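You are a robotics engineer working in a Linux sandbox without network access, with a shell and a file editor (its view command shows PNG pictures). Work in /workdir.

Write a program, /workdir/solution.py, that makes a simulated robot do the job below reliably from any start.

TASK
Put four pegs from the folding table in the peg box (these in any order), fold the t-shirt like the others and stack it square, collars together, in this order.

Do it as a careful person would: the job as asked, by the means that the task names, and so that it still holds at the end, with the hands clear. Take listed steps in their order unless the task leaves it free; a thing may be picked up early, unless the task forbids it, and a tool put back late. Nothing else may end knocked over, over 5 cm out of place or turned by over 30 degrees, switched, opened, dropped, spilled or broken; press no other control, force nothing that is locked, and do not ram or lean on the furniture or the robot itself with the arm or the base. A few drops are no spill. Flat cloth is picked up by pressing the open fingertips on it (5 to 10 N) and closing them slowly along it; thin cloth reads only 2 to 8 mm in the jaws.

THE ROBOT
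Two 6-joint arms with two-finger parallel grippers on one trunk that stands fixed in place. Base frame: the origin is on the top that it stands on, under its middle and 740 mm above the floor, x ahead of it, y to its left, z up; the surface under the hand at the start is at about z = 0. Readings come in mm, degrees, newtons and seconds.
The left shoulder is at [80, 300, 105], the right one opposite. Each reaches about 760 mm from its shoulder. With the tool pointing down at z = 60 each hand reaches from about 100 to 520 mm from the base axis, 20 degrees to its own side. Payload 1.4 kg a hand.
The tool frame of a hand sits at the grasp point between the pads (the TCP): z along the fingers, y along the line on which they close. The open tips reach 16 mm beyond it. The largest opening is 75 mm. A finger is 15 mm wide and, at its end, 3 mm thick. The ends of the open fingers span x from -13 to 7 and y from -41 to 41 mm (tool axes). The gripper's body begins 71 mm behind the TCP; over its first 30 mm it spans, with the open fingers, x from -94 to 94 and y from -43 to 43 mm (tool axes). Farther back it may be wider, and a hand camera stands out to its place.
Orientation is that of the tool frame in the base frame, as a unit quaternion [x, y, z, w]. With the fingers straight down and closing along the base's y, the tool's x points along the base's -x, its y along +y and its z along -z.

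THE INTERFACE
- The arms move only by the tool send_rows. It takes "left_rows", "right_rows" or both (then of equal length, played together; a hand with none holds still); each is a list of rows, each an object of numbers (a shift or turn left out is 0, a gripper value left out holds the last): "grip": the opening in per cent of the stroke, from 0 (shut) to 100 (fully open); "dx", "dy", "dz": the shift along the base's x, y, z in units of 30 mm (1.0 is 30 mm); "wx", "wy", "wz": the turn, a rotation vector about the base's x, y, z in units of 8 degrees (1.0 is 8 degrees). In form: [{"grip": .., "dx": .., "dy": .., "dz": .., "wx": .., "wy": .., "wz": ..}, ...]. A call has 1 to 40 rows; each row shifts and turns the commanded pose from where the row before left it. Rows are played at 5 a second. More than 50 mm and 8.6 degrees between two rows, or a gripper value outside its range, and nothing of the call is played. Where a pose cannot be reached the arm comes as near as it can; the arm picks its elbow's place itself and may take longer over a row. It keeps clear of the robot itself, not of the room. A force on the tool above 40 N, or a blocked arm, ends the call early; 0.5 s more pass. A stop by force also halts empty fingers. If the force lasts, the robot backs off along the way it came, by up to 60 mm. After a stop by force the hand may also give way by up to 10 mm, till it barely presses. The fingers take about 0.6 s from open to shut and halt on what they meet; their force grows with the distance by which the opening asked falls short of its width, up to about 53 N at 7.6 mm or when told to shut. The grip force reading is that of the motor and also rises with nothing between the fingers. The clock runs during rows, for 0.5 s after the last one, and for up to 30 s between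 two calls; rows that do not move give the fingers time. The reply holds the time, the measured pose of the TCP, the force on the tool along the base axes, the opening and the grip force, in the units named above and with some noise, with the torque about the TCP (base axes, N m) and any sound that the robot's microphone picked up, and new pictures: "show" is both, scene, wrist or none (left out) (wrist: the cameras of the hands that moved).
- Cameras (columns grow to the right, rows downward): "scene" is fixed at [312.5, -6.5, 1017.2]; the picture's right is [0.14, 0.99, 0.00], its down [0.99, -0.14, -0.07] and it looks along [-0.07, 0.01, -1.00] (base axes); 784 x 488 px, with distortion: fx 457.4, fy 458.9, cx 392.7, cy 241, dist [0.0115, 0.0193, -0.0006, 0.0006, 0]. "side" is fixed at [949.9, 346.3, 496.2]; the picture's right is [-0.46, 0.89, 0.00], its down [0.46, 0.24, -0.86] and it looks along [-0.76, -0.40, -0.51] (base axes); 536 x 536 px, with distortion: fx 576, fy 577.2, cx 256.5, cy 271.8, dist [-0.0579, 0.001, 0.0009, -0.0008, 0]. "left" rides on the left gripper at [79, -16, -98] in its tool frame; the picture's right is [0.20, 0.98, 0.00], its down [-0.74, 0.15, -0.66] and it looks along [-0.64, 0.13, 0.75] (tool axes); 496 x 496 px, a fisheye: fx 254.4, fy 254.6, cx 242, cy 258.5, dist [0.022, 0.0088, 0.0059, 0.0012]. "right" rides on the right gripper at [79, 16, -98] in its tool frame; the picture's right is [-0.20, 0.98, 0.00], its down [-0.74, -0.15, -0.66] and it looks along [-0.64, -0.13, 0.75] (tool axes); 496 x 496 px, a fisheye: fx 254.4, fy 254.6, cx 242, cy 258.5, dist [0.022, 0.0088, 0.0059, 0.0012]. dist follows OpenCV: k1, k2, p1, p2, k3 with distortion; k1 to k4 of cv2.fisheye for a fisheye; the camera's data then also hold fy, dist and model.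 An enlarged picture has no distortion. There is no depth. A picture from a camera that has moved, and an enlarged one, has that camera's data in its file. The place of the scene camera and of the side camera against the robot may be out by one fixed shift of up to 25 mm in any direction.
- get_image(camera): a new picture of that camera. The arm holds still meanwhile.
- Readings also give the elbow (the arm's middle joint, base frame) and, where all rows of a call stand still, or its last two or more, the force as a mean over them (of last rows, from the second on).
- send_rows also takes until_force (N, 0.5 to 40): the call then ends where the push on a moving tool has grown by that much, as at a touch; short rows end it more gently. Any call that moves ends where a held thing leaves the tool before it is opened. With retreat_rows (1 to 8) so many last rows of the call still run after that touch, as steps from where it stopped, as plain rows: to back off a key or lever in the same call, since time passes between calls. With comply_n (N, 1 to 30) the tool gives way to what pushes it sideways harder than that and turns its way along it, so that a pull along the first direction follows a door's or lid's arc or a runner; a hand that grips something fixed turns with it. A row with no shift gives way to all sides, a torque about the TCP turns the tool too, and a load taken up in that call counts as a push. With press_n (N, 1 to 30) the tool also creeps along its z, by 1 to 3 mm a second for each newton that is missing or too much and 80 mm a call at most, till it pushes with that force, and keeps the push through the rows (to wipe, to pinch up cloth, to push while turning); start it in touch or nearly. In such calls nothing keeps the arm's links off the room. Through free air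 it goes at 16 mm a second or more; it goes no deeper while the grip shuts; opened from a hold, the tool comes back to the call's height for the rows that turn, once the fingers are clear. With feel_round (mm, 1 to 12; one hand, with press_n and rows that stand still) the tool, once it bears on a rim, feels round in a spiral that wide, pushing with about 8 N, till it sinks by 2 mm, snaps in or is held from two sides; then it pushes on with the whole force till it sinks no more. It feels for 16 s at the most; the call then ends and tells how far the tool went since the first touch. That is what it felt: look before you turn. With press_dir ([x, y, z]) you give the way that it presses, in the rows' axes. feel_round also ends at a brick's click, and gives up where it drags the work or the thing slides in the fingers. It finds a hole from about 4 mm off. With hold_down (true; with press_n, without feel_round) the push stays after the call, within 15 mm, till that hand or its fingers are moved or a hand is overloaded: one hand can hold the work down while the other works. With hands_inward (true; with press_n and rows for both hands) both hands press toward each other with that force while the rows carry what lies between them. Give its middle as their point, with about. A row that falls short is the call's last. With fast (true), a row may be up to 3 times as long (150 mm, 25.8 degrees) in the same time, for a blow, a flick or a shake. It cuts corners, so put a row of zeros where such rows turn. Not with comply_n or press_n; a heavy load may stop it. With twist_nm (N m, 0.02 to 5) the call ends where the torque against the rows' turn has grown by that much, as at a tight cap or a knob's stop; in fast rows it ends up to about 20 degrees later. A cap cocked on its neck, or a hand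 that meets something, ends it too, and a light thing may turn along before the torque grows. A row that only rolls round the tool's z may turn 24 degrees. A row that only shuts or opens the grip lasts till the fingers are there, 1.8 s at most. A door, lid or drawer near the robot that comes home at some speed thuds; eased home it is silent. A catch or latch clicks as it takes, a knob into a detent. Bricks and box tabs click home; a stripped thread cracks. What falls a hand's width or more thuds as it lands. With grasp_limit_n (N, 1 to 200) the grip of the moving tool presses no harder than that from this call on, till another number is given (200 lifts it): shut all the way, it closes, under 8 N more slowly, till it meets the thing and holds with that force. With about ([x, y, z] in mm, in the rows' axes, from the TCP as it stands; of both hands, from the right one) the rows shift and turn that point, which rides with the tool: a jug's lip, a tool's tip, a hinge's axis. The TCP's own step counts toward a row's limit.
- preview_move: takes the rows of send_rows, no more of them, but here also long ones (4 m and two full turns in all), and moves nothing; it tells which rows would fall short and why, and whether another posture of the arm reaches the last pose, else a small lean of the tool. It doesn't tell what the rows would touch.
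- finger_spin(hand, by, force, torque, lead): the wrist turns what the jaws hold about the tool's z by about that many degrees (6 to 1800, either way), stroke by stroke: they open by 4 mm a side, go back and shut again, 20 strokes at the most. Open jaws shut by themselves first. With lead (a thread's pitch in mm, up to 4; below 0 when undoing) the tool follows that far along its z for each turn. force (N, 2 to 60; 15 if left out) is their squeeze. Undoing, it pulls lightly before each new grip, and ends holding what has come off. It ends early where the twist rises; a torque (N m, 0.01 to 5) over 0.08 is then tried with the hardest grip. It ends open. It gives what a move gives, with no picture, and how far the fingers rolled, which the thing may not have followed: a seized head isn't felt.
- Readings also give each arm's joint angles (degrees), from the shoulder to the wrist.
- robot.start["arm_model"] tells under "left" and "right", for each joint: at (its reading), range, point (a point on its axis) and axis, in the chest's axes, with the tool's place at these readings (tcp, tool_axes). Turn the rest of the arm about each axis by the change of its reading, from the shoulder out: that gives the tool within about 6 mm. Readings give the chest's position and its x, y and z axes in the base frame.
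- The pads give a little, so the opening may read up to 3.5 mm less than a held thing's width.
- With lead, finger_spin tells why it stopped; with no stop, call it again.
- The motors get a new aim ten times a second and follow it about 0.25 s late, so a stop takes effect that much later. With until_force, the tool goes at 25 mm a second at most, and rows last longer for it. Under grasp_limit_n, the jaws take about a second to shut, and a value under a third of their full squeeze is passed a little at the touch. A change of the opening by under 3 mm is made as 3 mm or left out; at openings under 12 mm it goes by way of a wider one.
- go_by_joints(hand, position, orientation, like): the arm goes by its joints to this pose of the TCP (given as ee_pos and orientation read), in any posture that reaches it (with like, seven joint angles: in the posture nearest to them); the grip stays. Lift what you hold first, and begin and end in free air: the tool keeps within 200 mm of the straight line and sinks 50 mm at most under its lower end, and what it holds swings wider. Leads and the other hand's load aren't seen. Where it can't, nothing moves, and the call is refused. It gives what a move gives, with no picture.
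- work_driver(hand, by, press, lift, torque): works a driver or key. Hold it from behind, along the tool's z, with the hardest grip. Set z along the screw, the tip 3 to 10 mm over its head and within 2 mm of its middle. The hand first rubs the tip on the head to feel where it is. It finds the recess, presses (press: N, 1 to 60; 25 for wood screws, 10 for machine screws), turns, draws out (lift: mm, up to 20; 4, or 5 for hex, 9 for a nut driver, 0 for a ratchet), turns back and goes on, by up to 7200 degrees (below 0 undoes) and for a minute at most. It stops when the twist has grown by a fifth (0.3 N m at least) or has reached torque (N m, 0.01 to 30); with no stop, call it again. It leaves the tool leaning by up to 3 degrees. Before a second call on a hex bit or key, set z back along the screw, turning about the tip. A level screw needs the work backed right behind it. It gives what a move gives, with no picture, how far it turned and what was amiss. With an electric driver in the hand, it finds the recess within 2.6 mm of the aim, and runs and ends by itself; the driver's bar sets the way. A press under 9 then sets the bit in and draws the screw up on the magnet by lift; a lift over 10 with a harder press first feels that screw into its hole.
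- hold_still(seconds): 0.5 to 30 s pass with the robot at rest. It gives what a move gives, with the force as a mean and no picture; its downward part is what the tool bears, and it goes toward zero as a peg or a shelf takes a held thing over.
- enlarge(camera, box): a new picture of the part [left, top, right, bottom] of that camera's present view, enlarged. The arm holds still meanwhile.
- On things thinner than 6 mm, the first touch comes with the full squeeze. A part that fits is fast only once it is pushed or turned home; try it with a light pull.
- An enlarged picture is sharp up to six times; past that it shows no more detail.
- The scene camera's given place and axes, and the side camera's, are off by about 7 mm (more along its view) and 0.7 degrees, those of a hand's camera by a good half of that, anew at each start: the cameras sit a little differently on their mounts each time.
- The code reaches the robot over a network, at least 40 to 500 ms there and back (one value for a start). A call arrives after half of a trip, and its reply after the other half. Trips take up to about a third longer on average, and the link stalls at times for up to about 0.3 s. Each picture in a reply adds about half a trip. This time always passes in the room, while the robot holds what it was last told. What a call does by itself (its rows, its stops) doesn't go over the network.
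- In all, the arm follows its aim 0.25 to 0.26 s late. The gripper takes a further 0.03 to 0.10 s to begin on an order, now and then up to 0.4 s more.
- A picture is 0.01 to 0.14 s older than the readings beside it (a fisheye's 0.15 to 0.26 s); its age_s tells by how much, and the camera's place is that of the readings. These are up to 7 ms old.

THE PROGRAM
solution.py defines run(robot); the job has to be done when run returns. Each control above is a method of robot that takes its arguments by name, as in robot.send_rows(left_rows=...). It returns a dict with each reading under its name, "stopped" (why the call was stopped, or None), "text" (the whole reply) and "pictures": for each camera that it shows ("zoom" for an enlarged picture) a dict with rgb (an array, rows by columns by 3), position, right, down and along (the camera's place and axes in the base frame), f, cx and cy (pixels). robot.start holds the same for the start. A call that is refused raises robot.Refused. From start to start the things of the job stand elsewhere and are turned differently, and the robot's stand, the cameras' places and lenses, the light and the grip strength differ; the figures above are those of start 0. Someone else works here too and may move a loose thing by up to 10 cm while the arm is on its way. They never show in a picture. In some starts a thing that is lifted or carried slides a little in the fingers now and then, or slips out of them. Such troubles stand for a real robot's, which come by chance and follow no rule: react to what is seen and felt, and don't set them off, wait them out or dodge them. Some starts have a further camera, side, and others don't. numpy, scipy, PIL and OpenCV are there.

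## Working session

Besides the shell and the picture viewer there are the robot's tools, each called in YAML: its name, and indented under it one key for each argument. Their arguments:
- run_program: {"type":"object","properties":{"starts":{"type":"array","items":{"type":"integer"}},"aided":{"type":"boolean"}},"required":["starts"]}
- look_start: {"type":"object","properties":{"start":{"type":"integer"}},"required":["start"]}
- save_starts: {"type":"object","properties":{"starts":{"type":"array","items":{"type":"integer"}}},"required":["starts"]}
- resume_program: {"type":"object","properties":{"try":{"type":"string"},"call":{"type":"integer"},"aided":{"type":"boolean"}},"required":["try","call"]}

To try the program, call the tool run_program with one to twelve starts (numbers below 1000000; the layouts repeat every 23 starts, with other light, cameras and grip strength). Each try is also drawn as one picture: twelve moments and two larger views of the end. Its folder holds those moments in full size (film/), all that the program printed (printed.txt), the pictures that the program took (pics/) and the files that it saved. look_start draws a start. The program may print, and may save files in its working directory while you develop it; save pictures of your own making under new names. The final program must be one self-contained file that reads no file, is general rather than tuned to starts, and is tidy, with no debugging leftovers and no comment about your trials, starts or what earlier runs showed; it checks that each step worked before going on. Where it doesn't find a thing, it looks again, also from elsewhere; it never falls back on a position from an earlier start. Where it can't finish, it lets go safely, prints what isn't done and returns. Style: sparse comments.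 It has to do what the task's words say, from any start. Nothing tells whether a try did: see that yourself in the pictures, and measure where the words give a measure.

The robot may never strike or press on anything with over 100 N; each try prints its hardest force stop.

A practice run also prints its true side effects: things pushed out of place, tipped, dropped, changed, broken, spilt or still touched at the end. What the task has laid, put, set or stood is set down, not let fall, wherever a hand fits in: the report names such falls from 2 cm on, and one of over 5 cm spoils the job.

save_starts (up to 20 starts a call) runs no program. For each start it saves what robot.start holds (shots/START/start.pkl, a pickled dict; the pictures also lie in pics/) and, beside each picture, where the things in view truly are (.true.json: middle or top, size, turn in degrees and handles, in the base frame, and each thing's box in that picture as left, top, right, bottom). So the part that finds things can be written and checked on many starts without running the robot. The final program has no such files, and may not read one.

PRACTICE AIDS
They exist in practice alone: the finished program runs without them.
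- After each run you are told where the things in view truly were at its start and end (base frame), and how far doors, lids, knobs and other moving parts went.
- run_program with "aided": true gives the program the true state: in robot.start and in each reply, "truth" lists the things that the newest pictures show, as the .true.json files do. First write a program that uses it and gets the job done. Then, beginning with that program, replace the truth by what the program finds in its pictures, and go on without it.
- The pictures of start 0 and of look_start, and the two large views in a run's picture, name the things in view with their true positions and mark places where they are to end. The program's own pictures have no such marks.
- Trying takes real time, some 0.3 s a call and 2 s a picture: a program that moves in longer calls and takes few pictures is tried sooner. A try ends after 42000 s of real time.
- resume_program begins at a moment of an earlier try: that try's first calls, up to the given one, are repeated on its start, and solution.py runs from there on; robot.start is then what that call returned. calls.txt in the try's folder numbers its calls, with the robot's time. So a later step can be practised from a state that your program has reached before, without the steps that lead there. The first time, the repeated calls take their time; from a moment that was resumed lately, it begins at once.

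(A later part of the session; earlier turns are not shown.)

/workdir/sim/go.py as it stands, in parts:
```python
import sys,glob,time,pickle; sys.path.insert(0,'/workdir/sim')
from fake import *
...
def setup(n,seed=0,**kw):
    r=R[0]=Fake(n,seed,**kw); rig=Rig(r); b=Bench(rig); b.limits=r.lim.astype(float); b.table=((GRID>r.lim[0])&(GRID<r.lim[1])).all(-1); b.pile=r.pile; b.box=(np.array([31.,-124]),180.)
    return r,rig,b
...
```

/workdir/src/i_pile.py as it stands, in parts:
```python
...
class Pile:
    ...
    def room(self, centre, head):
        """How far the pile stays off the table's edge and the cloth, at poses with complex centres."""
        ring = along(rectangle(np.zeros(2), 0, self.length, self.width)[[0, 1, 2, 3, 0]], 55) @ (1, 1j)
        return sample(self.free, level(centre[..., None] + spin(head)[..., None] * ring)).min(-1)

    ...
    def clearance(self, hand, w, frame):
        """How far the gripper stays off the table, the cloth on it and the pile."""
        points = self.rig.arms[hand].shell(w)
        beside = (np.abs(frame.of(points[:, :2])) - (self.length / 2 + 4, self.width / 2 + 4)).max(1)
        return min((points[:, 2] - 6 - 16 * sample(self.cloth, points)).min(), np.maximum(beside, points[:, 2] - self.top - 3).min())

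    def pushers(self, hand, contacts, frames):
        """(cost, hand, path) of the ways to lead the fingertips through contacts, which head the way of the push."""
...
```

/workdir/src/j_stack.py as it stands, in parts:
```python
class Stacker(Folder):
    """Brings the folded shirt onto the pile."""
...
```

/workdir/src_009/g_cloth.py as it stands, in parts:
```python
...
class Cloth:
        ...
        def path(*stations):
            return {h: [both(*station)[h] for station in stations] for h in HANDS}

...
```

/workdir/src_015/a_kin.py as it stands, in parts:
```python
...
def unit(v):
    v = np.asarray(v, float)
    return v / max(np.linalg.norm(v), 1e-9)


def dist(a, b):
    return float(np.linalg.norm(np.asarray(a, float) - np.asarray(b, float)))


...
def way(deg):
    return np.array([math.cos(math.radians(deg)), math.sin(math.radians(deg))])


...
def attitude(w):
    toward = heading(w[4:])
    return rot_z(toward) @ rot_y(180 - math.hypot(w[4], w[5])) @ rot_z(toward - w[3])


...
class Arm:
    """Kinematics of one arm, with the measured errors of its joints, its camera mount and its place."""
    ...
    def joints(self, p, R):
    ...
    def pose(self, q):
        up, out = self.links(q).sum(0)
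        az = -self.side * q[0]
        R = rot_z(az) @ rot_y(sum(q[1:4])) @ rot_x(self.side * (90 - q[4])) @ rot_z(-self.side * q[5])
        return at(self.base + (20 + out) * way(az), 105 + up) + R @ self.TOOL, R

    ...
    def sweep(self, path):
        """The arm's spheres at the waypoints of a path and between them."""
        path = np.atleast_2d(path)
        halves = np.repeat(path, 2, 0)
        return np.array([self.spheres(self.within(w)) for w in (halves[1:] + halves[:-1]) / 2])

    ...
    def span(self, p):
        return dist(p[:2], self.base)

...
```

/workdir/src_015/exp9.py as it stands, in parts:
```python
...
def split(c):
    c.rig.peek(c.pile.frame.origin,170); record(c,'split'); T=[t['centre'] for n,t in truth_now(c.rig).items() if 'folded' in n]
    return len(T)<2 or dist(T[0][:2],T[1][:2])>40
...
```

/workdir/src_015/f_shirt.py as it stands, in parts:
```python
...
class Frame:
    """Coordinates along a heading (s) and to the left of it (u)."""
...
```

View /workdir/tmp/a.png

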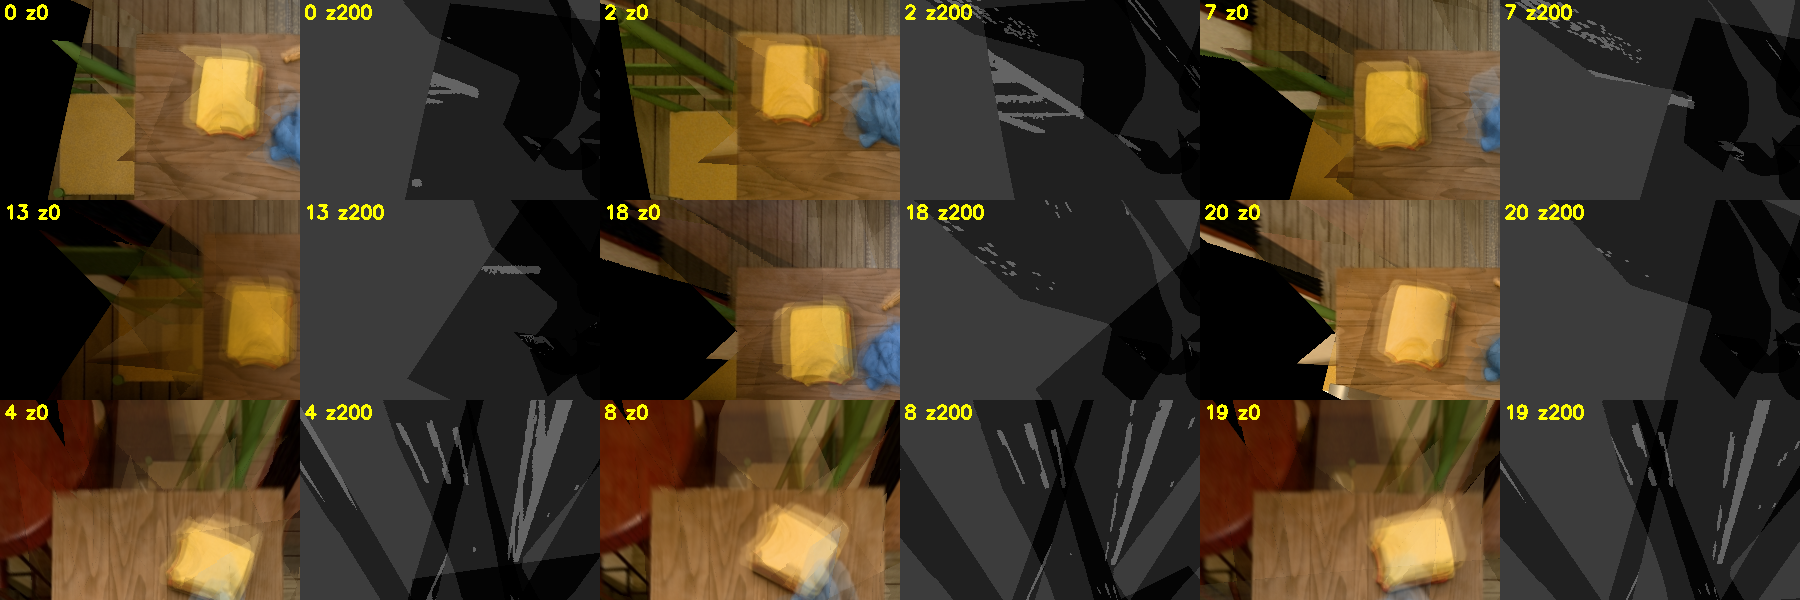

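```bash
cd /workdir && cat > tmp/comp.py <<'EOF'
import sys,glob,pickle,re,ast; sys.path.insert(0,'/workdir/sim')
from go import *
K=np.array([80,80,80,10,10,10.])
def compl(arm,w):
    q=arm.joints(w[:3],attitude(w)); tip=lambda q:(lambda p,R:p+14*R[:,2])(*arm.pose(q))
    J=np.array([(tip(q+0.01*e)-tip(q))/math.radians(.01) for e in np.eye(6)]).T
    return J@np.diag(1/K/1000)@J.T,J,q
for s in (4,8,10,11,19,22,0,2,13,18,20):
    L=open(f'/workdir/runs/016_start{s}/log.txt').read().split('\n'); prev=None; cur=None; k=0
    for l in L:
        if l.startswith('push '):
            a=l.split(' ',6); rest=ast.literal_eval('['+a[6].replace('] [','],[')+']'); cur=dict(h=a[1],side=float(a[2]),len=float(a[5]),w0=np.array(rest[2]),w1=np.array(rest[3]))
        elif l.startswith('floor'): cur['floor']=float(l.split()[1])
        elif l.startswith('pushed'): cur['err']=ast.literal_eval(l[7:])
        elif l.startswith('TRUTH'):
            t=ast.literal_eval('['+l[6:].replace('] [','],[')+']')[1]; t={a:np.array(b[:2]) for a,b,c in t}
            rel=t['y']-t['r'] if len(t)==2 else None
            if cur and k<5:
                k+=1; arm=Arm(cur['h']); C,J,q=compl(arm,(cur['w0']+cur['w1'])/2); d=np.r_[unit(cur['w1'][:2]-cur['w0'][:2]),0]
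                dq=arm.joints(cur['w1'][:3],attitude(cur['w1']))-arm.joints(cur['w0'][:3],attitude(cur['w0']))
                fr=-(J[2]*np.radians(0.3)*np.clip(dq/1,-1,1)).sum()
                print(s,cur['h'][0],f"r{arm.span(cur['w0']):.0f} dr{arm.span(cur['w1'])-arm.span(cur['w0']):5.0f} L{cur['len']:.0f} lean{np.hypot(*cur['w0'][4:]):3.0f} Czz{C[2,2]:5.1f} rise/N{-(C@d)[2]:5.1f} fric{fr:5.1f} floor{cur['floor']:5.1f} endz{cur['err'][2]:5.1f}",'slip',None if rel is None or prev is None else round(dist(rel,prev)))
            prev=rel; cur=None
EOF
python3 tmp/comp.py
```

```text
4 r r627 dr   35 L95 lean 42 Czz  9.1 rise/N -1.9 fric  0.2 floor -5.3 endz -1.5 slip 2
4 r r645 dr  -15 L95 lean 43 Czz  9.0 rise/N -0.2 fric  0.0 floor -1.9 endz 12.1 slip 46
4 l r668 dr  -19 L145 lean 51 Czz  9.6 rise/N -0.1 fric  0.0 floor -2.9 endz -5.2 slip None
4 r r637 dr  -46 L55 lean 54 Czz  8.0 rise/N  0.9 fric -1.0 floor -6.0 endz  3.2 slip None
4 l r638 dr   18 L55 lean 43 Czz  9.3 rise/N -1.7 fric  0.8 floor -1.6 endz  1.0 slip None
8 r r637 dr   84 L145 lean 46 Czz 11.8 rise/N -3.1 fric  0.2 floor -3.2 endz -5.1 slip 6
8 l r684 dr  -13 L95 lean 57 Czz 10.8 rise/N  0.0 fric  0.1 floor -7.5 endz -0.4 slip 9
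8 r r685 dr  -39 L95 lean 59 Czz 10.5 rise/N  0.9 fric  0.1 floor -3.7 endz  4.1 slip 10
8 l r664 dr  -30 L55 lean 50 Czz  9.6 rise/N  2.1 fric -4.7 floor -7.2 endz -5.1 slip 13
8 l r675 dr   30 L145 lean 42 Czz 11.5 rise/N -1.4 fric  4.2 floor -7.3 endz  3.6 slip 3
10 r r655 dr   18 L145 lean 49 Czz 10.0 rise/N -1.1 fric  0.7 floor -1.4 endz -6.6 slip 4
10 l r693 dr   11 L145 lean 51 Czz 12.2 rise/N -0.7 fric  2.3 floor -5.3 endz -4.0 slip 4
10 r r639 dr   14 L145 lean 44 Czz  9.3 rise/N -1.1 fric  2.4 floor -1.8 endz -4.4 slip 1
10 l r678 dr   11 L145 lean 46 Czz 11.3 rise/N -0.7 fric  2.3 floor -3.5 endz 13.6 slip 52
10 l r662 dr   13 L55 lean 51 Czz 10.4 rise/N -1.4 fric  3.0 floor  8.0 endz  3.1 slip 44
11 l r669 dr    8 L95 lean 57 Czz 10.9 rise/N -0.8 fric  0.3 floor -8.5 endz -4.2 slip None
11 r r642 dr  -42 L145 lean 48 Czz  8.2 rise/N  1.0 fric -0.3 floor -3.4 endz 10.3 slip None
11 l r660 dr  -28 L95 lean 56 Czz  9.8 rise/N  0.5 fric -3.4 floor -8.0 endz  1.7 slip None
11 r r650 dr  -51 L145 lean 47 Czz  8.2 rise/N  1.4 fric  0.0 floor -4.0 endz 14.8 slip None
11 l r619 dr   -9 L145 lean 43 Czz  8.4 rise/N -0.5 fric -2.2 floor -6.7 endz  1.2 slip None
19 r r640 dr  -15 L25 lean 42 Czz  8.5 rise/N  2.1 fric -1.8 floor -6.1 endz  5.6 slip 13
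19 r r676 dr  -30 L95 lean 54 Czz  9.8 rise/N  0.6 fric  0.0 floor -5.5 endz 13.5 slip 56
19 r r669 dr   11 L95 lean 55 Czz 10.5 rise/N -0.9 fric  0.8 floor  8.0 endz  1.3 slip 74
19 l r669 dr   14 L145 lean 54 Czz 10.7 rise/N -0.9 fric  3.2 floor -4.6 endz -6.4 slip 128
19 r r525 dr   79 L95 lean 35 Czz  6.8 rise/N -3.7 fric  1.4 floor -3.5 endz -1.9 slip 72
22 r r635 dr  -13 L145 lean 53 Czz  8.3 rise/N -0.7 fric  1.4 floor -4.7 endz 11.3 slip None
22 l r632 dr   15 L145 lean 36 Czz  8.5 rise/N -1.2 fric -1.5 floor -3.7 endz 12.8 slip None
22 r r627 dr   25 L145 lean 39 Czz  8.8 rise/N -1.4 fric  1.6 floor -3.7 endz  1.2 slip None
22 l r554 dr    2 L55 lean 30 Czz  5.3 rise/N -0.5 fric  1.7 floor -4.2 endz 18.7 slip None
22 r r660 dr   -1 L95 lean 45 Czz  9.8 rise/N -0.1 fric -2.0 floor -3.8 endz  1.7 slip None
0 l r448 dr  -31 L145 lean 32 Czz  3.7 rise/N -1.5 fric -0.4 floor -2.8 endz -5.6 slip None
0 l r388 dr   -9 L25 lean 20 Czz  3.2 rise/N -1.5 fric -0.8 floor -2.1 endz  0.2 slip None
0 l r358 dr   34 L145 lean 20 Czz  3.0 rise/N -1.5 fric  0.3 floor  0.5 endz -0.8 slip None
0 l r245 dr   26 L25 lean 20 Czz  1.9 rise/N -2.1 fric -0.3 floor  1.7 endz -2.5 slip None
2 l r495 dr  -17 L145 lean 30 Czz  3.7 rise/N -0.7 fric -1.0 floor -3.5 endz  1.1 slip None
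2 l r469 dr  -65 L145 lean 22 Czz  2.9 rise/N -0.3 fric -1.3 floor -3.6 endz -2.2 slip None
2 l r424 dr  -15 L25 lean 28 Czz  2.9 rise/N -0.8 fric -0.9 floor -3.4 endz  0.3 slip None
2 l r370 dr   69 L145 lean 20 Czz  3.2 rise/N -1.6 fric  1.1 floor  0.9 endz -0.0 slip None
2 l r404 dr  -53 L145 lean 32 Czz  3.1 rise/N -1.5 fric -0.8 floor -2.6 endz -0.7 slip None
13 r r605 dr   46 L95 lean 36 Czz  8.2 rise/N -2.3 fric  0.6 floor  8.0 endz -5.7 slip None
13 l r452 dr   -8 L55 lean 20 Czz  3.8 rise/N -1.5 fric -0.9 floor -2.9 endz  2.7 slip None
13 l r445 dr  -11 L55 lean 20 Czz  3.7 rise/N -1.5 fric -0.8 floor -3.4 endz  1.4 slip None
13 r r602 dr    2 L95 lean 36 Czz  7.2 rise/N -0.3 fric  1.8 floor -0.9 endz 12.5 slip None
13 l r367 dr    6 L55 lean 20 Czz  3.0 rise/N -1.4 fric  0.7 floor  0.6 endz  3.7 slip None
18 l r317 dr    6 L145 lean 20 Czz  2.5 rise/N -1.3 fric  0.6 floor  0.4 endz -5.6 slip 12
18 r r508 dr  123 L145 lean 35 Czz  7.7 rise/N -4.0 fric  1.8 floor  5.9 endz 10.1 slip 50
18 l r355 dr  -16 L145 lean 20 Czz  2.8 rise/N -1.4 fric -0.7 floor -0.1 endz  3.4 slip 49
18 l r306 dr  -29 L25 lean 28 Czz  3.1 rise/N -2.2 fric -0.3 floor -0.0 endz  4.3 slip 4
18 r r591 dr   -4 L95 lean 33 Czz  6.9 rise/N -0.0 fric -1.8 floor  8.0 endz  7.9 slip None
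20 l r385 dr  -59 L145 lean 20 Czz  2.9 rise/N -1.5 fric -0.7 floor -1.8 endz  0.4 slip 8
20 l r308 dr  -23 L25 lean 20 Czz  2.6 rise/N -1.8 fric -0.4 floor -0.6 endz  0.1 slip 2
20 r r600 dr   -5 L95 lean 28 Czz  6.9 rise/N  0.5 fric -1.7 floor -0.5 endz -1.0 slip None
20 l r399 dr    1 L25 lean 20 Czz  3.3 rise/N -1.3 fric  0.4 floor -2.2 endz  0.8 slip None
20 l r457 dr  -86 L95 lean 14 Czz  2.8 rise/N -0.3 fric -0.8 floor -3.1 endz -2.5 slip None
```

```bash
cd /workdir && cat > sim/t14.py <<'EOF'
from go import *
r,rig,b=setup(0,1,heap='none'); S=Stacker(b); P=S.pile; arm=rig.arms['right']
als=list(range(-180,181,15))
for top in (42,64):
  P.top=top
  print('top',top); print('   ',' '.join(f'{a:4d}' for a in als))
  for rr in (160,180,200,220,240,420,460,500,540,580,620,660,690,720,740):
    out=[]
    for a in als:
        p=arm.base+rr*way(10); c=Frame(p,10+a); f=Frame(c(P.length/2+9,0),c.head)
        o=[(P.clearance('right',w[0],f),arm.room(arm.sweep(w)),math.hypot(*w[0][4:])) for _,_,w in sorted(P.pushers('right',[c],[f]),key=lambda o:o[0])[:1]]
        out.append('   .' if not o or o[0][1]<3 else f'{o[0][0]:4.0f}')
    print(rr,' '.join(out))
EOF
python3 sim/t14.py
```

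```text
top 42
    -180 -165 -150 -135 -120 -105  -90  -75  -60  -45  -30  -15    0   15   30   45   60   75   90  105  120  135  150  165  180
160   10    8   10    8   10    8   10    8   10    8    6    7    8    7    8    8   10    8   10    8   10    8   10    8   10
180   10    8   10    8   10    8   10    8   10    8    9    8    8   10    8    8   10    8   10    8   10    8   10    8   10
200   10    8   10    8   10    8   10    8   10    8    9    8    8   10   11    8   10    8   10    8   10    8   10    8   10
220   10    8   10    8   10    8   10    8   10    8    9    8    9    8    9    8   10    8   10    8   10    8   10    8   10
240   10   14   10    8   10    8   10    8   10    8    9    8    9    8    9    8   10    8   10    8   10    8   10   14   10
420    1    5    8   10    8   14   10    8   10    8    9    8    9    8    9    8   10    8   10   14    8   10    8    5    1
460   -1    1    7   11   11   13   10    8   10    8    9    8    9    8    9    8   10    8   10   13   11   11    7    1   -1
500    .   -1    2   10   12   10   10    8   10    8    9    8    9    8    9    8   10    8   10   10   12   10    2   -1    .
540    .    .    1    9   10   10   11   10   10   10    9    9    9    9    9   10   10   10   11   10   10    9    1    .    .
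580    .    .    .    5    8   10   10   10   11   12   10   12   13   12   10   12   11   10   10   10    8    5    .    .    .
620    .    .    .   -1    5   13   11   11   12   13   11   13   14   13   11   13   12   11   11   13    5   -1    .    .    .
660    .    .    .    .    0    7    9   10   14   12   16   12   20   18   16   12   14   10    8    6    0    .    .    .    .
690    .    .    .    .    .   -1    6   12   11   14   17   15   22   20   17   14   11   12    6    1    .    .    .    .    .
720    .    .    .    .    .    .    3    7   12   16   17   16   16   11   17   16   12    7    3    .    .    .    .    .    .
740    .    .    .    .    .    .    0    2    8    7   11    9    9    9   11    7    8    2    0    .    .    .    .    .    .
top 64
    -180 -165 -150 -135 -120 -105  -90  -75  -60  -45  -30  -15    0   15   30   45   60   75   90  105  120  135  150  165  180
160   10    8   10    8   10    8   10    8   10    8    6    7    8    7    8    8   10    8   10    8   10    8   10    8   10
180   10    8   10    8   10    8   10   10   10    8   15   16    8   10    8    8   10    8   10    8   10    8   10    8   10
200   10    8   10    8   10    8   10   10   10    8   11   10    8   10   11    8   10   10   10    8   10    8   10    8   10
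220   10    8   10    8   10    8   10   10   10    8    8   10    8   10    8   10   10   10   10    8   10    8   10    8   10
240   10   14   10    8   10    8   10   10   10   10    8   10    8   10    8   10   10   10   10    8   10    8   10   14   10
420    1    1    6    9    8   14   10   10   10   10    8   10    8   10    8   10   10   10   10   14    8    9    6    1    1
460    .   -2    2    7   11   13   10   10   10   10    8   10    8   10    8   10   10   10   10   13   11    7    2   -2    .
500    .    .   -0    5    9   11   10    8   10   10    8   12    8   12    8   10   10    8   10   11    9    5   -0    .    .
540    .    .    .    0    7   10   10   10   10    9    8    9    8    9    8    9   10   10   10   10    7    0    .    .    .
580    .    .    .    .    4   10    9   11   11   11    9   10    8   10    9   11   11   11    9   10    4    .    .    .    .
620    .    .    .    .   -1    8    9   12   13   13   11   13   14   13   11   13   13   12    9   10    .    .    .    .    .
660    .    .    .    .    .    6    8   10   14   12   16   12   20   18   16   12   14   10    8    6    .    .    .    .    .
690    .    .    .    .    .   -2    6   12   11   13   17   15   22   20   17   14   11   12    6    1    .    .    .    .    .
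720    .    .    .    .    .    .    3    7   12   16   17   16   16   11   17   16   12    7    3    .    .    .    .    .    .
740    .    .    .    .    .    .    .    2    8    7   11    9    9    9   11    7    8    2    .    .    .    .    .    .    .
```

```bash
cd /workdir && ls && wc -l src/*.py && cat build.sh
```

```text
__pycache__
build.sh
old
pics
runs
shots
sim
solution.py
src
src_009
src_010
src_011
src_015
start0
tmp
   244 src/a_kin.py
   182 src/b_rig.py
   208 src/c_view.py
   143 src/d_things.py
    35 src/devlog.py
   302 src/e_pegs.py
    14 src/exp5.py
    51 src/exp6.py
    62 src/exp7.py
    59 src/exp8.py
    33 src/exp9.py
    98 src/f_shirt.py
   288 src/g_cloth.py
    93 src/h_fold.py
   176 src/i_pile.py
    83 src/j_stack.py
  2071 total
#!/bin/bash
# usage: build.sh expN  |  build.sh final
cd /workdir
if [ "$1" = final ]; then cat src/[a-j]_*.py src/z_run.py | grep -v '# dev$' > solution.py
else cat src/[a-j]_*.py src/devlog.py src/$1.py > solution.py; fi
python3 -m py_compile solution.py && wc -l solution.py
```

```bash
cd /workdir && cat src/a_kin.py src/b_rig.py
```

```text
"""Puts the pegs in their box, then spreads, folds and stacks the t-shirt."""
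import itertools
import math

import cv2
import numpy as np
from scipy import ndimage, optimize
from scipy.spatial.transform import Rotation as Rot

HANDS = ('left', 'right')
SIDE = {'left': 1.0, 'right': -1.0}
OTHER = {'left': 'right', 'right': 'left'}
UP = np.array([0.0, 0.0, 1.0])


class Failed(Exception):
    """A step that could not be completed."""


def unit(v):
    v = np.asarray(v, float)
    return v / max(np.linalg.norm(v), 1e-9)


def dist(a, b):
    return float(np.linalg.norm(np.asarray(a, float) - np.asarray(b, float)))


def at(p, z):
    return np.array([p[0], p[1], z], float)


def heading(v):
    return math.degrees(math.atan2(v[1], v[0]))


def way(deg):
    return np.array([math.cos(math.radians(deg)), math.sin(math.radians(deg))])


def wrap(deg, period=360.0):
    return (deg + period / 2) % period - period / 2


def rot_z(deg):
    c, s = way(deg)
    return np.array([[c, -s, 0], [s, c, 0], [0, 0, 1]])


def rot_y(deg):
    c, s = way(deg)
    return np.array([[c, 0, s], [0, 1, 0], [-s, 0, c]])


def rot_x(deg):
    c, s = way(deg)
    return np.array([[1, 0, 0], [0, c, -s], [0, s, c]])


def rotation(vector):
    return cv2.Rodrigues(np.radians(np.asarray(vector, float)))[0]


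def turn_between(A, B):
    return Rot.from_matrix(B @ A.T).as_rotvec(degrees=True)


def waypoint(p, z, yaw=0.0, lean=(0.0, 0.0)):
    """[x, y, z, yaw, lean x, lean y]: the jaws close across the yaw, the fingers point along the lean."""
    return np.array([p[0], p[1], z, yaw, lean[0], lean[1]], float)


def raised(w, z):
    return waypoint(w, z, w[3], w[4:])


def moved(w, start, goal):
    """A waypoint that rides along from one pose (centre, heading) to another."""
    spin = rot_z(goal[1] - start[1])[:2, :2]
    return waypoint(goal[0] + spin @ (w[:2] - start[0]), w[2], w[3] + goal[1] - start[1], spin @ w[4:])


def attitude(w):
    toward = heading(w[4:])
    return rot_z(toward) @ rot_y(180 - math.hypot(w[4], w[5])) @ rot_z(toward - w[3])


def tip_drop(w, opening):
    """How far the lowest point of the fingertips lies under the TCP."""
    down = -attitude(w)[2]
    return 16 * down[2] + 6 * abs(down[0]) + (opening / 2 + 2) * abs(down[1])


class Arm:
    """Kinematics of one arm, with the measured errors of its joints, its camera mount and its place."""
    UPPER, FORE, WRIST, BEND = 264.1, 252.2, 74.1, 13.76
    TOOL = np.array([44.0, 0.0, 166.2])
    LOW = np.array([-148.0, -88, 30, -88, 2, -118])
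    HIGH = np.array([173.0, 118, 175, 88, 178, 118])
    GRIPPER = np.array([(-44, 0, -130), *itertools.product((-72, -44, -16), (-22, 22), [-88]), (0, 0, -45), (0, 0, -15),
                        (0, 0, 8), (85, -17, -105), (50, -10, -115)], float)
    FINGERS = np.array([(x, y, z) for z, back, half in ((-20, -33, 9), (-40, -50, 13), (-60, -80, 17)) for x in (7, back) for y in (-half, half)])
    SHELL = np.vstack([FINGERS, list(itertools.product((-94, -67, -40, -12, 15), (-43, 0, 43), (-71, -101))),
                       (79, -16, -98) + 17 * np.vstack([np.eye(3), -np.eye(3)])])
    RADII = np.array([42] * 4 + [47] * 4 + [40] * 7 + [44] * 2 + [35] + [20] * 6 + [16, 14, 10, 19, 10], float)

    def __init__(self, hand):
        self.side = SIDE[hand]
        self.base = np.array([60.0, 300.0 * self.side])
        self.errors = np.zeros(18)

    def joints(self, p, R):
        w = p - R @ self.TOOL - at(self.base, 105.0)
        az = math.atan2(w[1], w[0])
        out = np.array([math.cos(az), math.sin(az), 0.0])
        z = R[:, 2]
        pitch = (math.atan2(z @ out, z[2]) + 1) % (2 * math.pi) - 1
        swing = math.asin(max(-1.0, min(1.0, z[1] * out[0] - z[0] * out[1])))
        r = math.hypot(w[0], w[1]) - 20 - self.WRIST * math.sin(pitch)
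        h = w[2] - self.WRIST * math.cos(pitch)
        c = max(-1.0, min(1.0, (r * r + h * h - self.UPPER ** 2 - self.FORE ** 2) / (2 * self.UPPER * self.FORE)))
        elbow = math.acos(c)
        q2 = math.degrees(math.atan2(r, h) - math.atan2(self.FORE * math.sin(elbow), self.UPPER + self.FORE * c))
        q3 = math.degrees(elbow) + self.BEND
        x0 = out * math.cos(pitch) - UP * math.sin(pitch)
        roll = math.atan2(-R[:, 1] @ x0, R[:, 0] @ x0)
        return np.array([-self.side * math.degrees(az), q2, q3, math.degrees(pitch) - q2 - q3,
                         90 + self.side * math.degrees(swing), -self.side * math.degrees(roll)])

    def links(self, q):
        """Upper arm, forearm and wrist link as (up, out) vectors."""
        return np.array([self.UPPER * way(q[1]), self.FORE * way(q[1] + q[2] - self.BEND), self.WRIST * way(sum(q[1:4]))])

    def pose(self, q):
        up, out = self.links(q).sum(0)
        az = -self.side * q[0]
        R = rot_z(az) @ rot_y(sum(q[1:4])) @ rot_x(self.side * (90 - q[4])) @ rot_z(-self.side * q[5])
        return at(self.base + (20 + out) * way(az), 105 + up) + R @ self.TOOL, R

    def slack(self, q):
        """True less read joint angles: fixed offsets, and sag that grows with the lever."""
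        levers = np.cumsum((self.links(q)[:, 1] * (1, 1, 1.8))[::-1])[::-1]
        slack = self.errors[:6].copy()
        slack[1:4] += self.errors[6:9] * (levers - (300, 150, 60)) / 300
        return slack

    def true_pose(self, p, R):
        q = self.joints(p, R)
        nominal, true = self.pose(q), self.pose(q + self.slack(q))
        return p + true[0] - nominal[0] + self.errors[15:], true[1] @ nominal[1].T @ R

    def order(self, w):
        """The pose to command so that the tool truly comes to a waypoint."""
        q = self.joints(w[:3] - self.errors[15:], attitude(w))
        return self.pose(q - self.slack(q - self.slack(q)))

    def margin(self, w):
        q = self.joints(w[:3] - self.errors[15:], attitude(w))
        if q[2] < self.BEND + 1:
            return -99.0
        q = q - self.slack(q)
        return min((q - self.LOW).min(), (self.HIGH - q).min())

    def spheres(self, w):
        """Centres of the balls of RADII that stand for the arm at a waypoint."""
        p, R = self.order(w)
        q = self.joints(p, R)
        elbow, wrist, head = np.cumsum(self.links(q), 0)
        knee, motor = elbow + 60 * way(q[1] + q[2] - 90), way(sum(q[1:4]) - 90)
        up, out = np.array([*np.linspace((0, 0), elbow, 6)[1:5], elbow, elbow, knee, knee, *np.linspace(knee, wrist, 7)[1:],
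                            head, head + 30 * motor, head + 58 * motor]).T
        aside = np.r_[[0] * 4, [-22, 22] * 2, [0] * 9]
        arm = np.c_[self.base + np.c_[20 + out, aside] @ rot_z(self.side * q[0])[:2, :2], 105 + up]
        return np.vstack([arm, p + self.GRIPPER * (1, self.side, 1) @ R.T])

    def shell(self, w):
        """Points on the gripper's body and camera."""
        return w[:3] + self.SHELL * (1, self.side, 1) @ attitude(w).T

    def sweep(self, path):
        """The arm's spheres at the waypoints of a path and between them."""
        path = np.atleast_2d(path)
        halves = np.repeat(path, 2, 0)
        return np.array([self.spheres(self.within(w)) for w in (halves[1:] + halves[:-1]) / 2])

    def room(self, spheres):
        """How far the arm stays off the trunk and off its own foot."""
        def off(place, top):
            return np.hypot(np.linalg.norm(spheres[..., :2] - place, axis=-1), np.maximum(spheres[..., 2] - top, 0)) - self.RADII

        return min(off(0, 900).min() - 20, off(0, 60).min() - 56, off(self.base, 120)[..., -len(self.GRIPPER):].min() - 75)

    def radial(self, p):
        return heading(p[:2] - self.base)

    def span(self, p):
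        return dist(p[:2], self.base)

    def fitted(self, w, room=3.0):
        """The waypoint, leaned outward as far as the arm needs; None if out of reach."""
        out = np.r_[0, 0, 0, 0, unit(w[:2] - self.base)]
        for extra in range(0, 130, 3):
            if self.margin(w + extra * out) > room:
                return w + extra * out
        return None

    def within(self, w, room=3.0):
        """The nearest waypoint that the arm can take."""
        w = np.array(w, float)
        for _ in range(25):
            fit = self.fitted(w, room)
            if fit is not None:
                return fit
            w[:3] += 15 * unit(at(self.base + 380 * unit(w[:2] - self.base), 200) - w[:3])
            w[3] += np.clip(self.radial(w) - w[3], -4, 4)
        return w

    def yaws(self, p, closing):
        """The yaws within the wrist's range with which the jaws close along a heading."""
        az = self.radial(p)
        roll = wrap(closing + 90 - az, 180)
        return [az + r for r in (roll, roll - math.copysign(180, roll)) if abs(r) < 112]

    def describe(self, p, R):
        lean = math.degrees(math.acos(max(-1.0, min(1.0, -R[2, 2])))) * unit(R[:2, 2])
        flat = attitude(waypoint(p, 0, 0, lean)).T @ R
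        az = self.radial(p)
        return waypoint(p, p[2], az + wrap(-heading(flat[:, 0]) - az), lean)

    def route(self, start, end, height):
        """Up, round the arm's own base and over to above the end."""
        start, end = raised(start, max(start[2], height)), raised(end, max(end[2], height))
        path = []
        for t in np.linspace(0, 1, 5):
            w = start + t * (end - start)
            az = self.radial(start) + t * (self.radial(end) - self.radial(start))
            w[:2] = self.base + (self.span(start) + t * (self.span(end) - self.span(start))) * way(az)
            path.append(w)
        return path


def gaps_between(one, other):
    """The distance between both arms at each moment for which their spheres are given."""
    return (np.linalg.norm(one[..., None, :] - other[..., None, :, :], axis=-1) - Arm.RADII - Arm.RADII[:, None]).min((-1, -2))


class Rig:
    """Plays paths of true waypoints as rows and keeps track of the commanded poses."""

    def __init__(self, robot):
        self.robot = robot
        self.last = robot.start
        self.arms = {hand: Arm(hand) for hand in HANDS}
        self.aim, self.sent = {}, {}
        self.scene_error = np.zeros(6)
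        self.homes = {hand: self.reading(hand) for hand in HANDS}
        for hand in HANDS:
            self.sync(hand)

    def call(self, name, **args):
        reply = getattr(self.robot, name)(**args)
        if 'left_ee_pos' in reply:
            self.last = reply
        return reply

    def reading(self, hand):
        return np.array(self.last[hand + '_ee_pos'], float), Rot.from_quat(self.last[hand + '_orientation']).as_matrix()

    def pos(self, hand):
        return self.arms[hand].true_pose(*self.reading(hand))[0]

    def width(self, hand):
        return float(self.last[hand + '_width'])

    def sync(self, hand, pose=None):
        self.sent[hand] = pose or self.reading(hand)
        self.aim[hand] = self.arms[hand].describe(*self.arms[hand].true_pose(*self.sent[hand]))

    def here(self, hand, z=None, shift=(0.0, 0.0)):
        w = self.aim[hand]
        return waypoint(w[:2] + shift, w[2] if z is None else z, w[3], w[4:])

    def track(self, paths, speeds):
        """Cuts paths with equally many waypoints into rows; also tells the row at which each leg begins."""
        knots = {h: [self.aim[h]] + [self.arms[h].within(w) for w in np.atleast_2d(p)] for h, p in paths.items()}
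        track = {h: [k[0]] for h, k in knots.items()}
        lead, begins = next(iter(paths)), []
        for i, speed in enumerate(np.broadcast_to(speeds, len(knots[lead]) - 1)):
            begins.append(len(track[lead]) - 1)
            limit = (135.0, 23.0) if speed > 230 else (47.0, 8.0)
            count = max(self.steps(k[i], k[i + 1], speed / 5, min(limit[1], max(8.0, speed / 22))) for k in knots.values())
            for j in range(1, count + 1):
                goal = {h: self.arms[h].within(k[i] + (k[i + 1] - k[i]) * j / count, 1.5) for h, k in knots.items()}
                parts = max(self.steps(track[h][-1], goal[h], *limit) for h in knots)
                for h in knots:
                    track[h] += list(np.linspace(track[h][-1], goal[h], parts + 1)[1:])
        return {h: t[1:] for h, t in track.items()}, begins

    @staticmethod
    def steps(a, b, length, angle):
        turn = max(np.linalg.norm(turn_between(attitude(a), attitude(b))), abs(b[3] - a[3]))
        return max(1, math.ceil(max(dist(a[:3], b[:3]) / length, turn / angle)))

    def rows(self, hand, poses):
        rows = []
        for (p, R), (q, S) in zip([self.sent[hand]] + poses, poses):
            values = np.r_[(q - p) / 30, turn_between(R, S) / 8]
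            rows.append(dict(zip(('dx', 'dy', 'dz', 'wx', 'wy', 'wz'), map(float, values))))
        return rows

    def move(self, paths, speed=230.0, opening=None, rest=0, **options):
        """Follows the paths; speed and opening (mm) may be given per leg. Returns whether all rows ran."""
        track, begins = self.track(paths, speed)
        orders = {row: w for row, w in zip(begins, opening if isinstance(opening, list) else [opening]) if w is not None}
        return self.play({h: t + t[-1:] * rest for h, t in track.items()}, orders, **options)

    def play(self, track, orders, **options):
        poses = {h: [self.arms[h].order(w) for w in t] for h, t in track.items()}
        rows = {h: self.rows(h, p) for h, p in poses.items()}
        for hand, (i, opening) in itertools.product(rows, orders.items()):
            rows[hand][i]['grip'] = float(np.clip(opening / 0.75, 0, 100))
        sizes = np.array([[math.hypot(r['dx'], r['dy'], r['dz']) * 30 / 49.8, math.hypot(r['wx'], r['wy'], r['wz']) * 8 / 8.55]
                          for hand_rows in rows.values() for r in hand_rows])
        if sizes.max() > 1:
            options['fast'] = True
        for first in range(0, len(sizes) // len(rows), 40):
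            reply = self.call('send_rows', **{h + '_rows': r[first:first + 40] for h, r in rows.items()}, **options)
            cut_short = bool(reply.get('stopped')) or 'approached as far' in reply.get('text', '')
            for hand in rows:
                last = min(first + 40, len(rows[hand])) - 1
                self.aim[hand], self.sent[hand] = track[hand][last], poses[hand][last]
                if cut_short:
                    self.sync(hand)
            if cut_short:
                return False
        return True

    def jaws(self, hand, opening, **options):
        return self.move({hand: self.here(hand)}, opening=opening, **options)

    def ways(self, goals, height=150.0):
        """Plans for going to the goals, the best first: high or low, the hands together or one after the other."""
        found = []
        for heights in itertools.product((height, 85.0), repeat=len(goals)):
            paths = {h: self.arms[h].route(self.aim[h], w, z) + [w] for (h, w), z in zip(goals.items(), heights)}
            swept = {h: self.arms[h].sweep([self.aim[h]] + paths.get(h, [])) for h in HANDS}
            plans = [([paths], gaps_between(*swept.values()))]
            for one, other in itertools.permutations(goals, 2):
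                gaps = np.r_[gaps_between(swept[one], swept[other][0]), gaps_between(swept[one][-1], swept[other])]
                plans.append(([{one: paths[one]}, {other: paths[other]}], gaps))
            found += [(np.sum(np.maximum(18 - gaps, 0) ** 2) + 30 * len(plan) + 20 * heights.count(85.0), plan) for plan, gaps in plans]
        return [plan for _, plan in sorted(found, key=lambda option: option[0])]

    def travel(self, goals, height=150.0, **options):
        """Goes over everything on the table to the goals."""
        for attempt in range(5):
            plans = self.ways(goals, height)
            if all(self.move(paths, speed=430, **options) for paths in plans[attempt % len(plans)]):
                return True
        return False

    def park(self, hands=HANDS):
        goals = {h: waypoint((115, 600 * SIDE[h]), 200, 80 * SIDE[h]) for h in hands}
        goals = {h: w for h, w in goals.items() if dist(self.aim[h][:3], w[:3]) > 25}
        if goals:
            self.travel(goals, rest=1)
        for hand in goals:
            if dist(self.reading(hand)[0], self.sent[hand][0]) > 5:
                self.sync(hand)

    def can_follow(self, paths):
        """Whether the arms, coming from where they are, take these waypoints without meeting the robot."""
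        track = {hand: [self.aim[hand]] for hand in paths}
        for leg in self.ways({h: path[0] for h, path in paths.items()})[0] + [paths]:
            count = len(next(iter(leg.values())))
            for hand in paths:
                track[hand] += list(leg.get(hand, track[hand][-1:] * count))
        rows = {h + '_rows': self.rows(h, [self.arms[h].order(self.arms[h].within(w)) for w in t[1:]]) for h, t in track.items()}
        try:
            return 'fall short' not in self.call('preview_move', **rows)['text']
        except self.robot.Refused:
            return False

    def scene_view(self, region=None):
        """A picture of the scene camera, enlarged to a region's corners where those are given."""
        picture = self.robot.start['pictures']['scene']
        if region is not None:
            pixels = View(picture).moved(self.scene_error).pixels(np.c_[region, np.zeros(len(region))])
            size = np.array(picture['rgb'].shape[1::-1]) - 1
            box = np.r_[np.clip(pixels.min(0), 0, size - 80), np.clip(pixels.max(0), 80, size)]
            picture = self.call('enlarge', camera='scene', box=[int(v) for v in box])['pictures']['zoom']
        else:
            picture = self.call('get_image', camera='scene')['pictures']['scene']
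        return View(picture).moved(self.scene_error)

    def wrist_view(self, hand):
        picture = self.call('get_image', camera=hand)['pictures'][hand]
        view = View(picture)
        view.hide_gripper(*self.reading(hand), self.width(hand))
        return view.on_arm(self.arms[hand], *self.reading(hand))

    def peek(self, point, radius, hands=HANDS):
        """A wrist picture of a round patch of the table, from as straight above as an arm can manage."""
        ring = np.array([at(point + radius * way(a), 20) for a in range(0, 360, 30)])
        options = []
        for hand in hands:
            arm, picture = self.arms[hand], self.robot.start['pictures'][hand]
            p, R = self.homes[hand]
            lens = View(picture)
            lens.hide_gripper(p, R, 0)
            az = arm.radial(point)
            for back, z, roll in itertools.product(range(-120, 281, 50), (160, 230, 300), (0, 45, -45, 90, -90)):
                w = arm.fitted(waypoint(point - back * way(az), z, az + roll))
                if w is None or arm.span(point) - back < 210 or dist(w[:2], (0, 0)) < 200:
                    continue
                turn = attitude(w) @ R.T
                view = View(picture, w[:3] + turn @ (lens.place - p), turn @ lens.axes)
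                u, v = np.clip(view.pixels(ring), 0, len(lens.clear) - 1).astype(int).T
                missed = np.mean((lens.clear[v, u] == 0) | (np.minimum(u, v) < 8) | (np.maximum(u, v) > len(lens.clear) - 9))
                options.append((np.sum((ring - view.place) ** 2, 1).max() / view.place[2] ** 1.5 * (1 + 12 * missed), hand, w))
        if not options:
            return None
        _, hand, w = min(options, key=lambda option: option[0])
        self.park([OTHER[hand]])
        self.travel({hand: w}, opening=0, rest=1)
        return self.wrist_view(hand)
```

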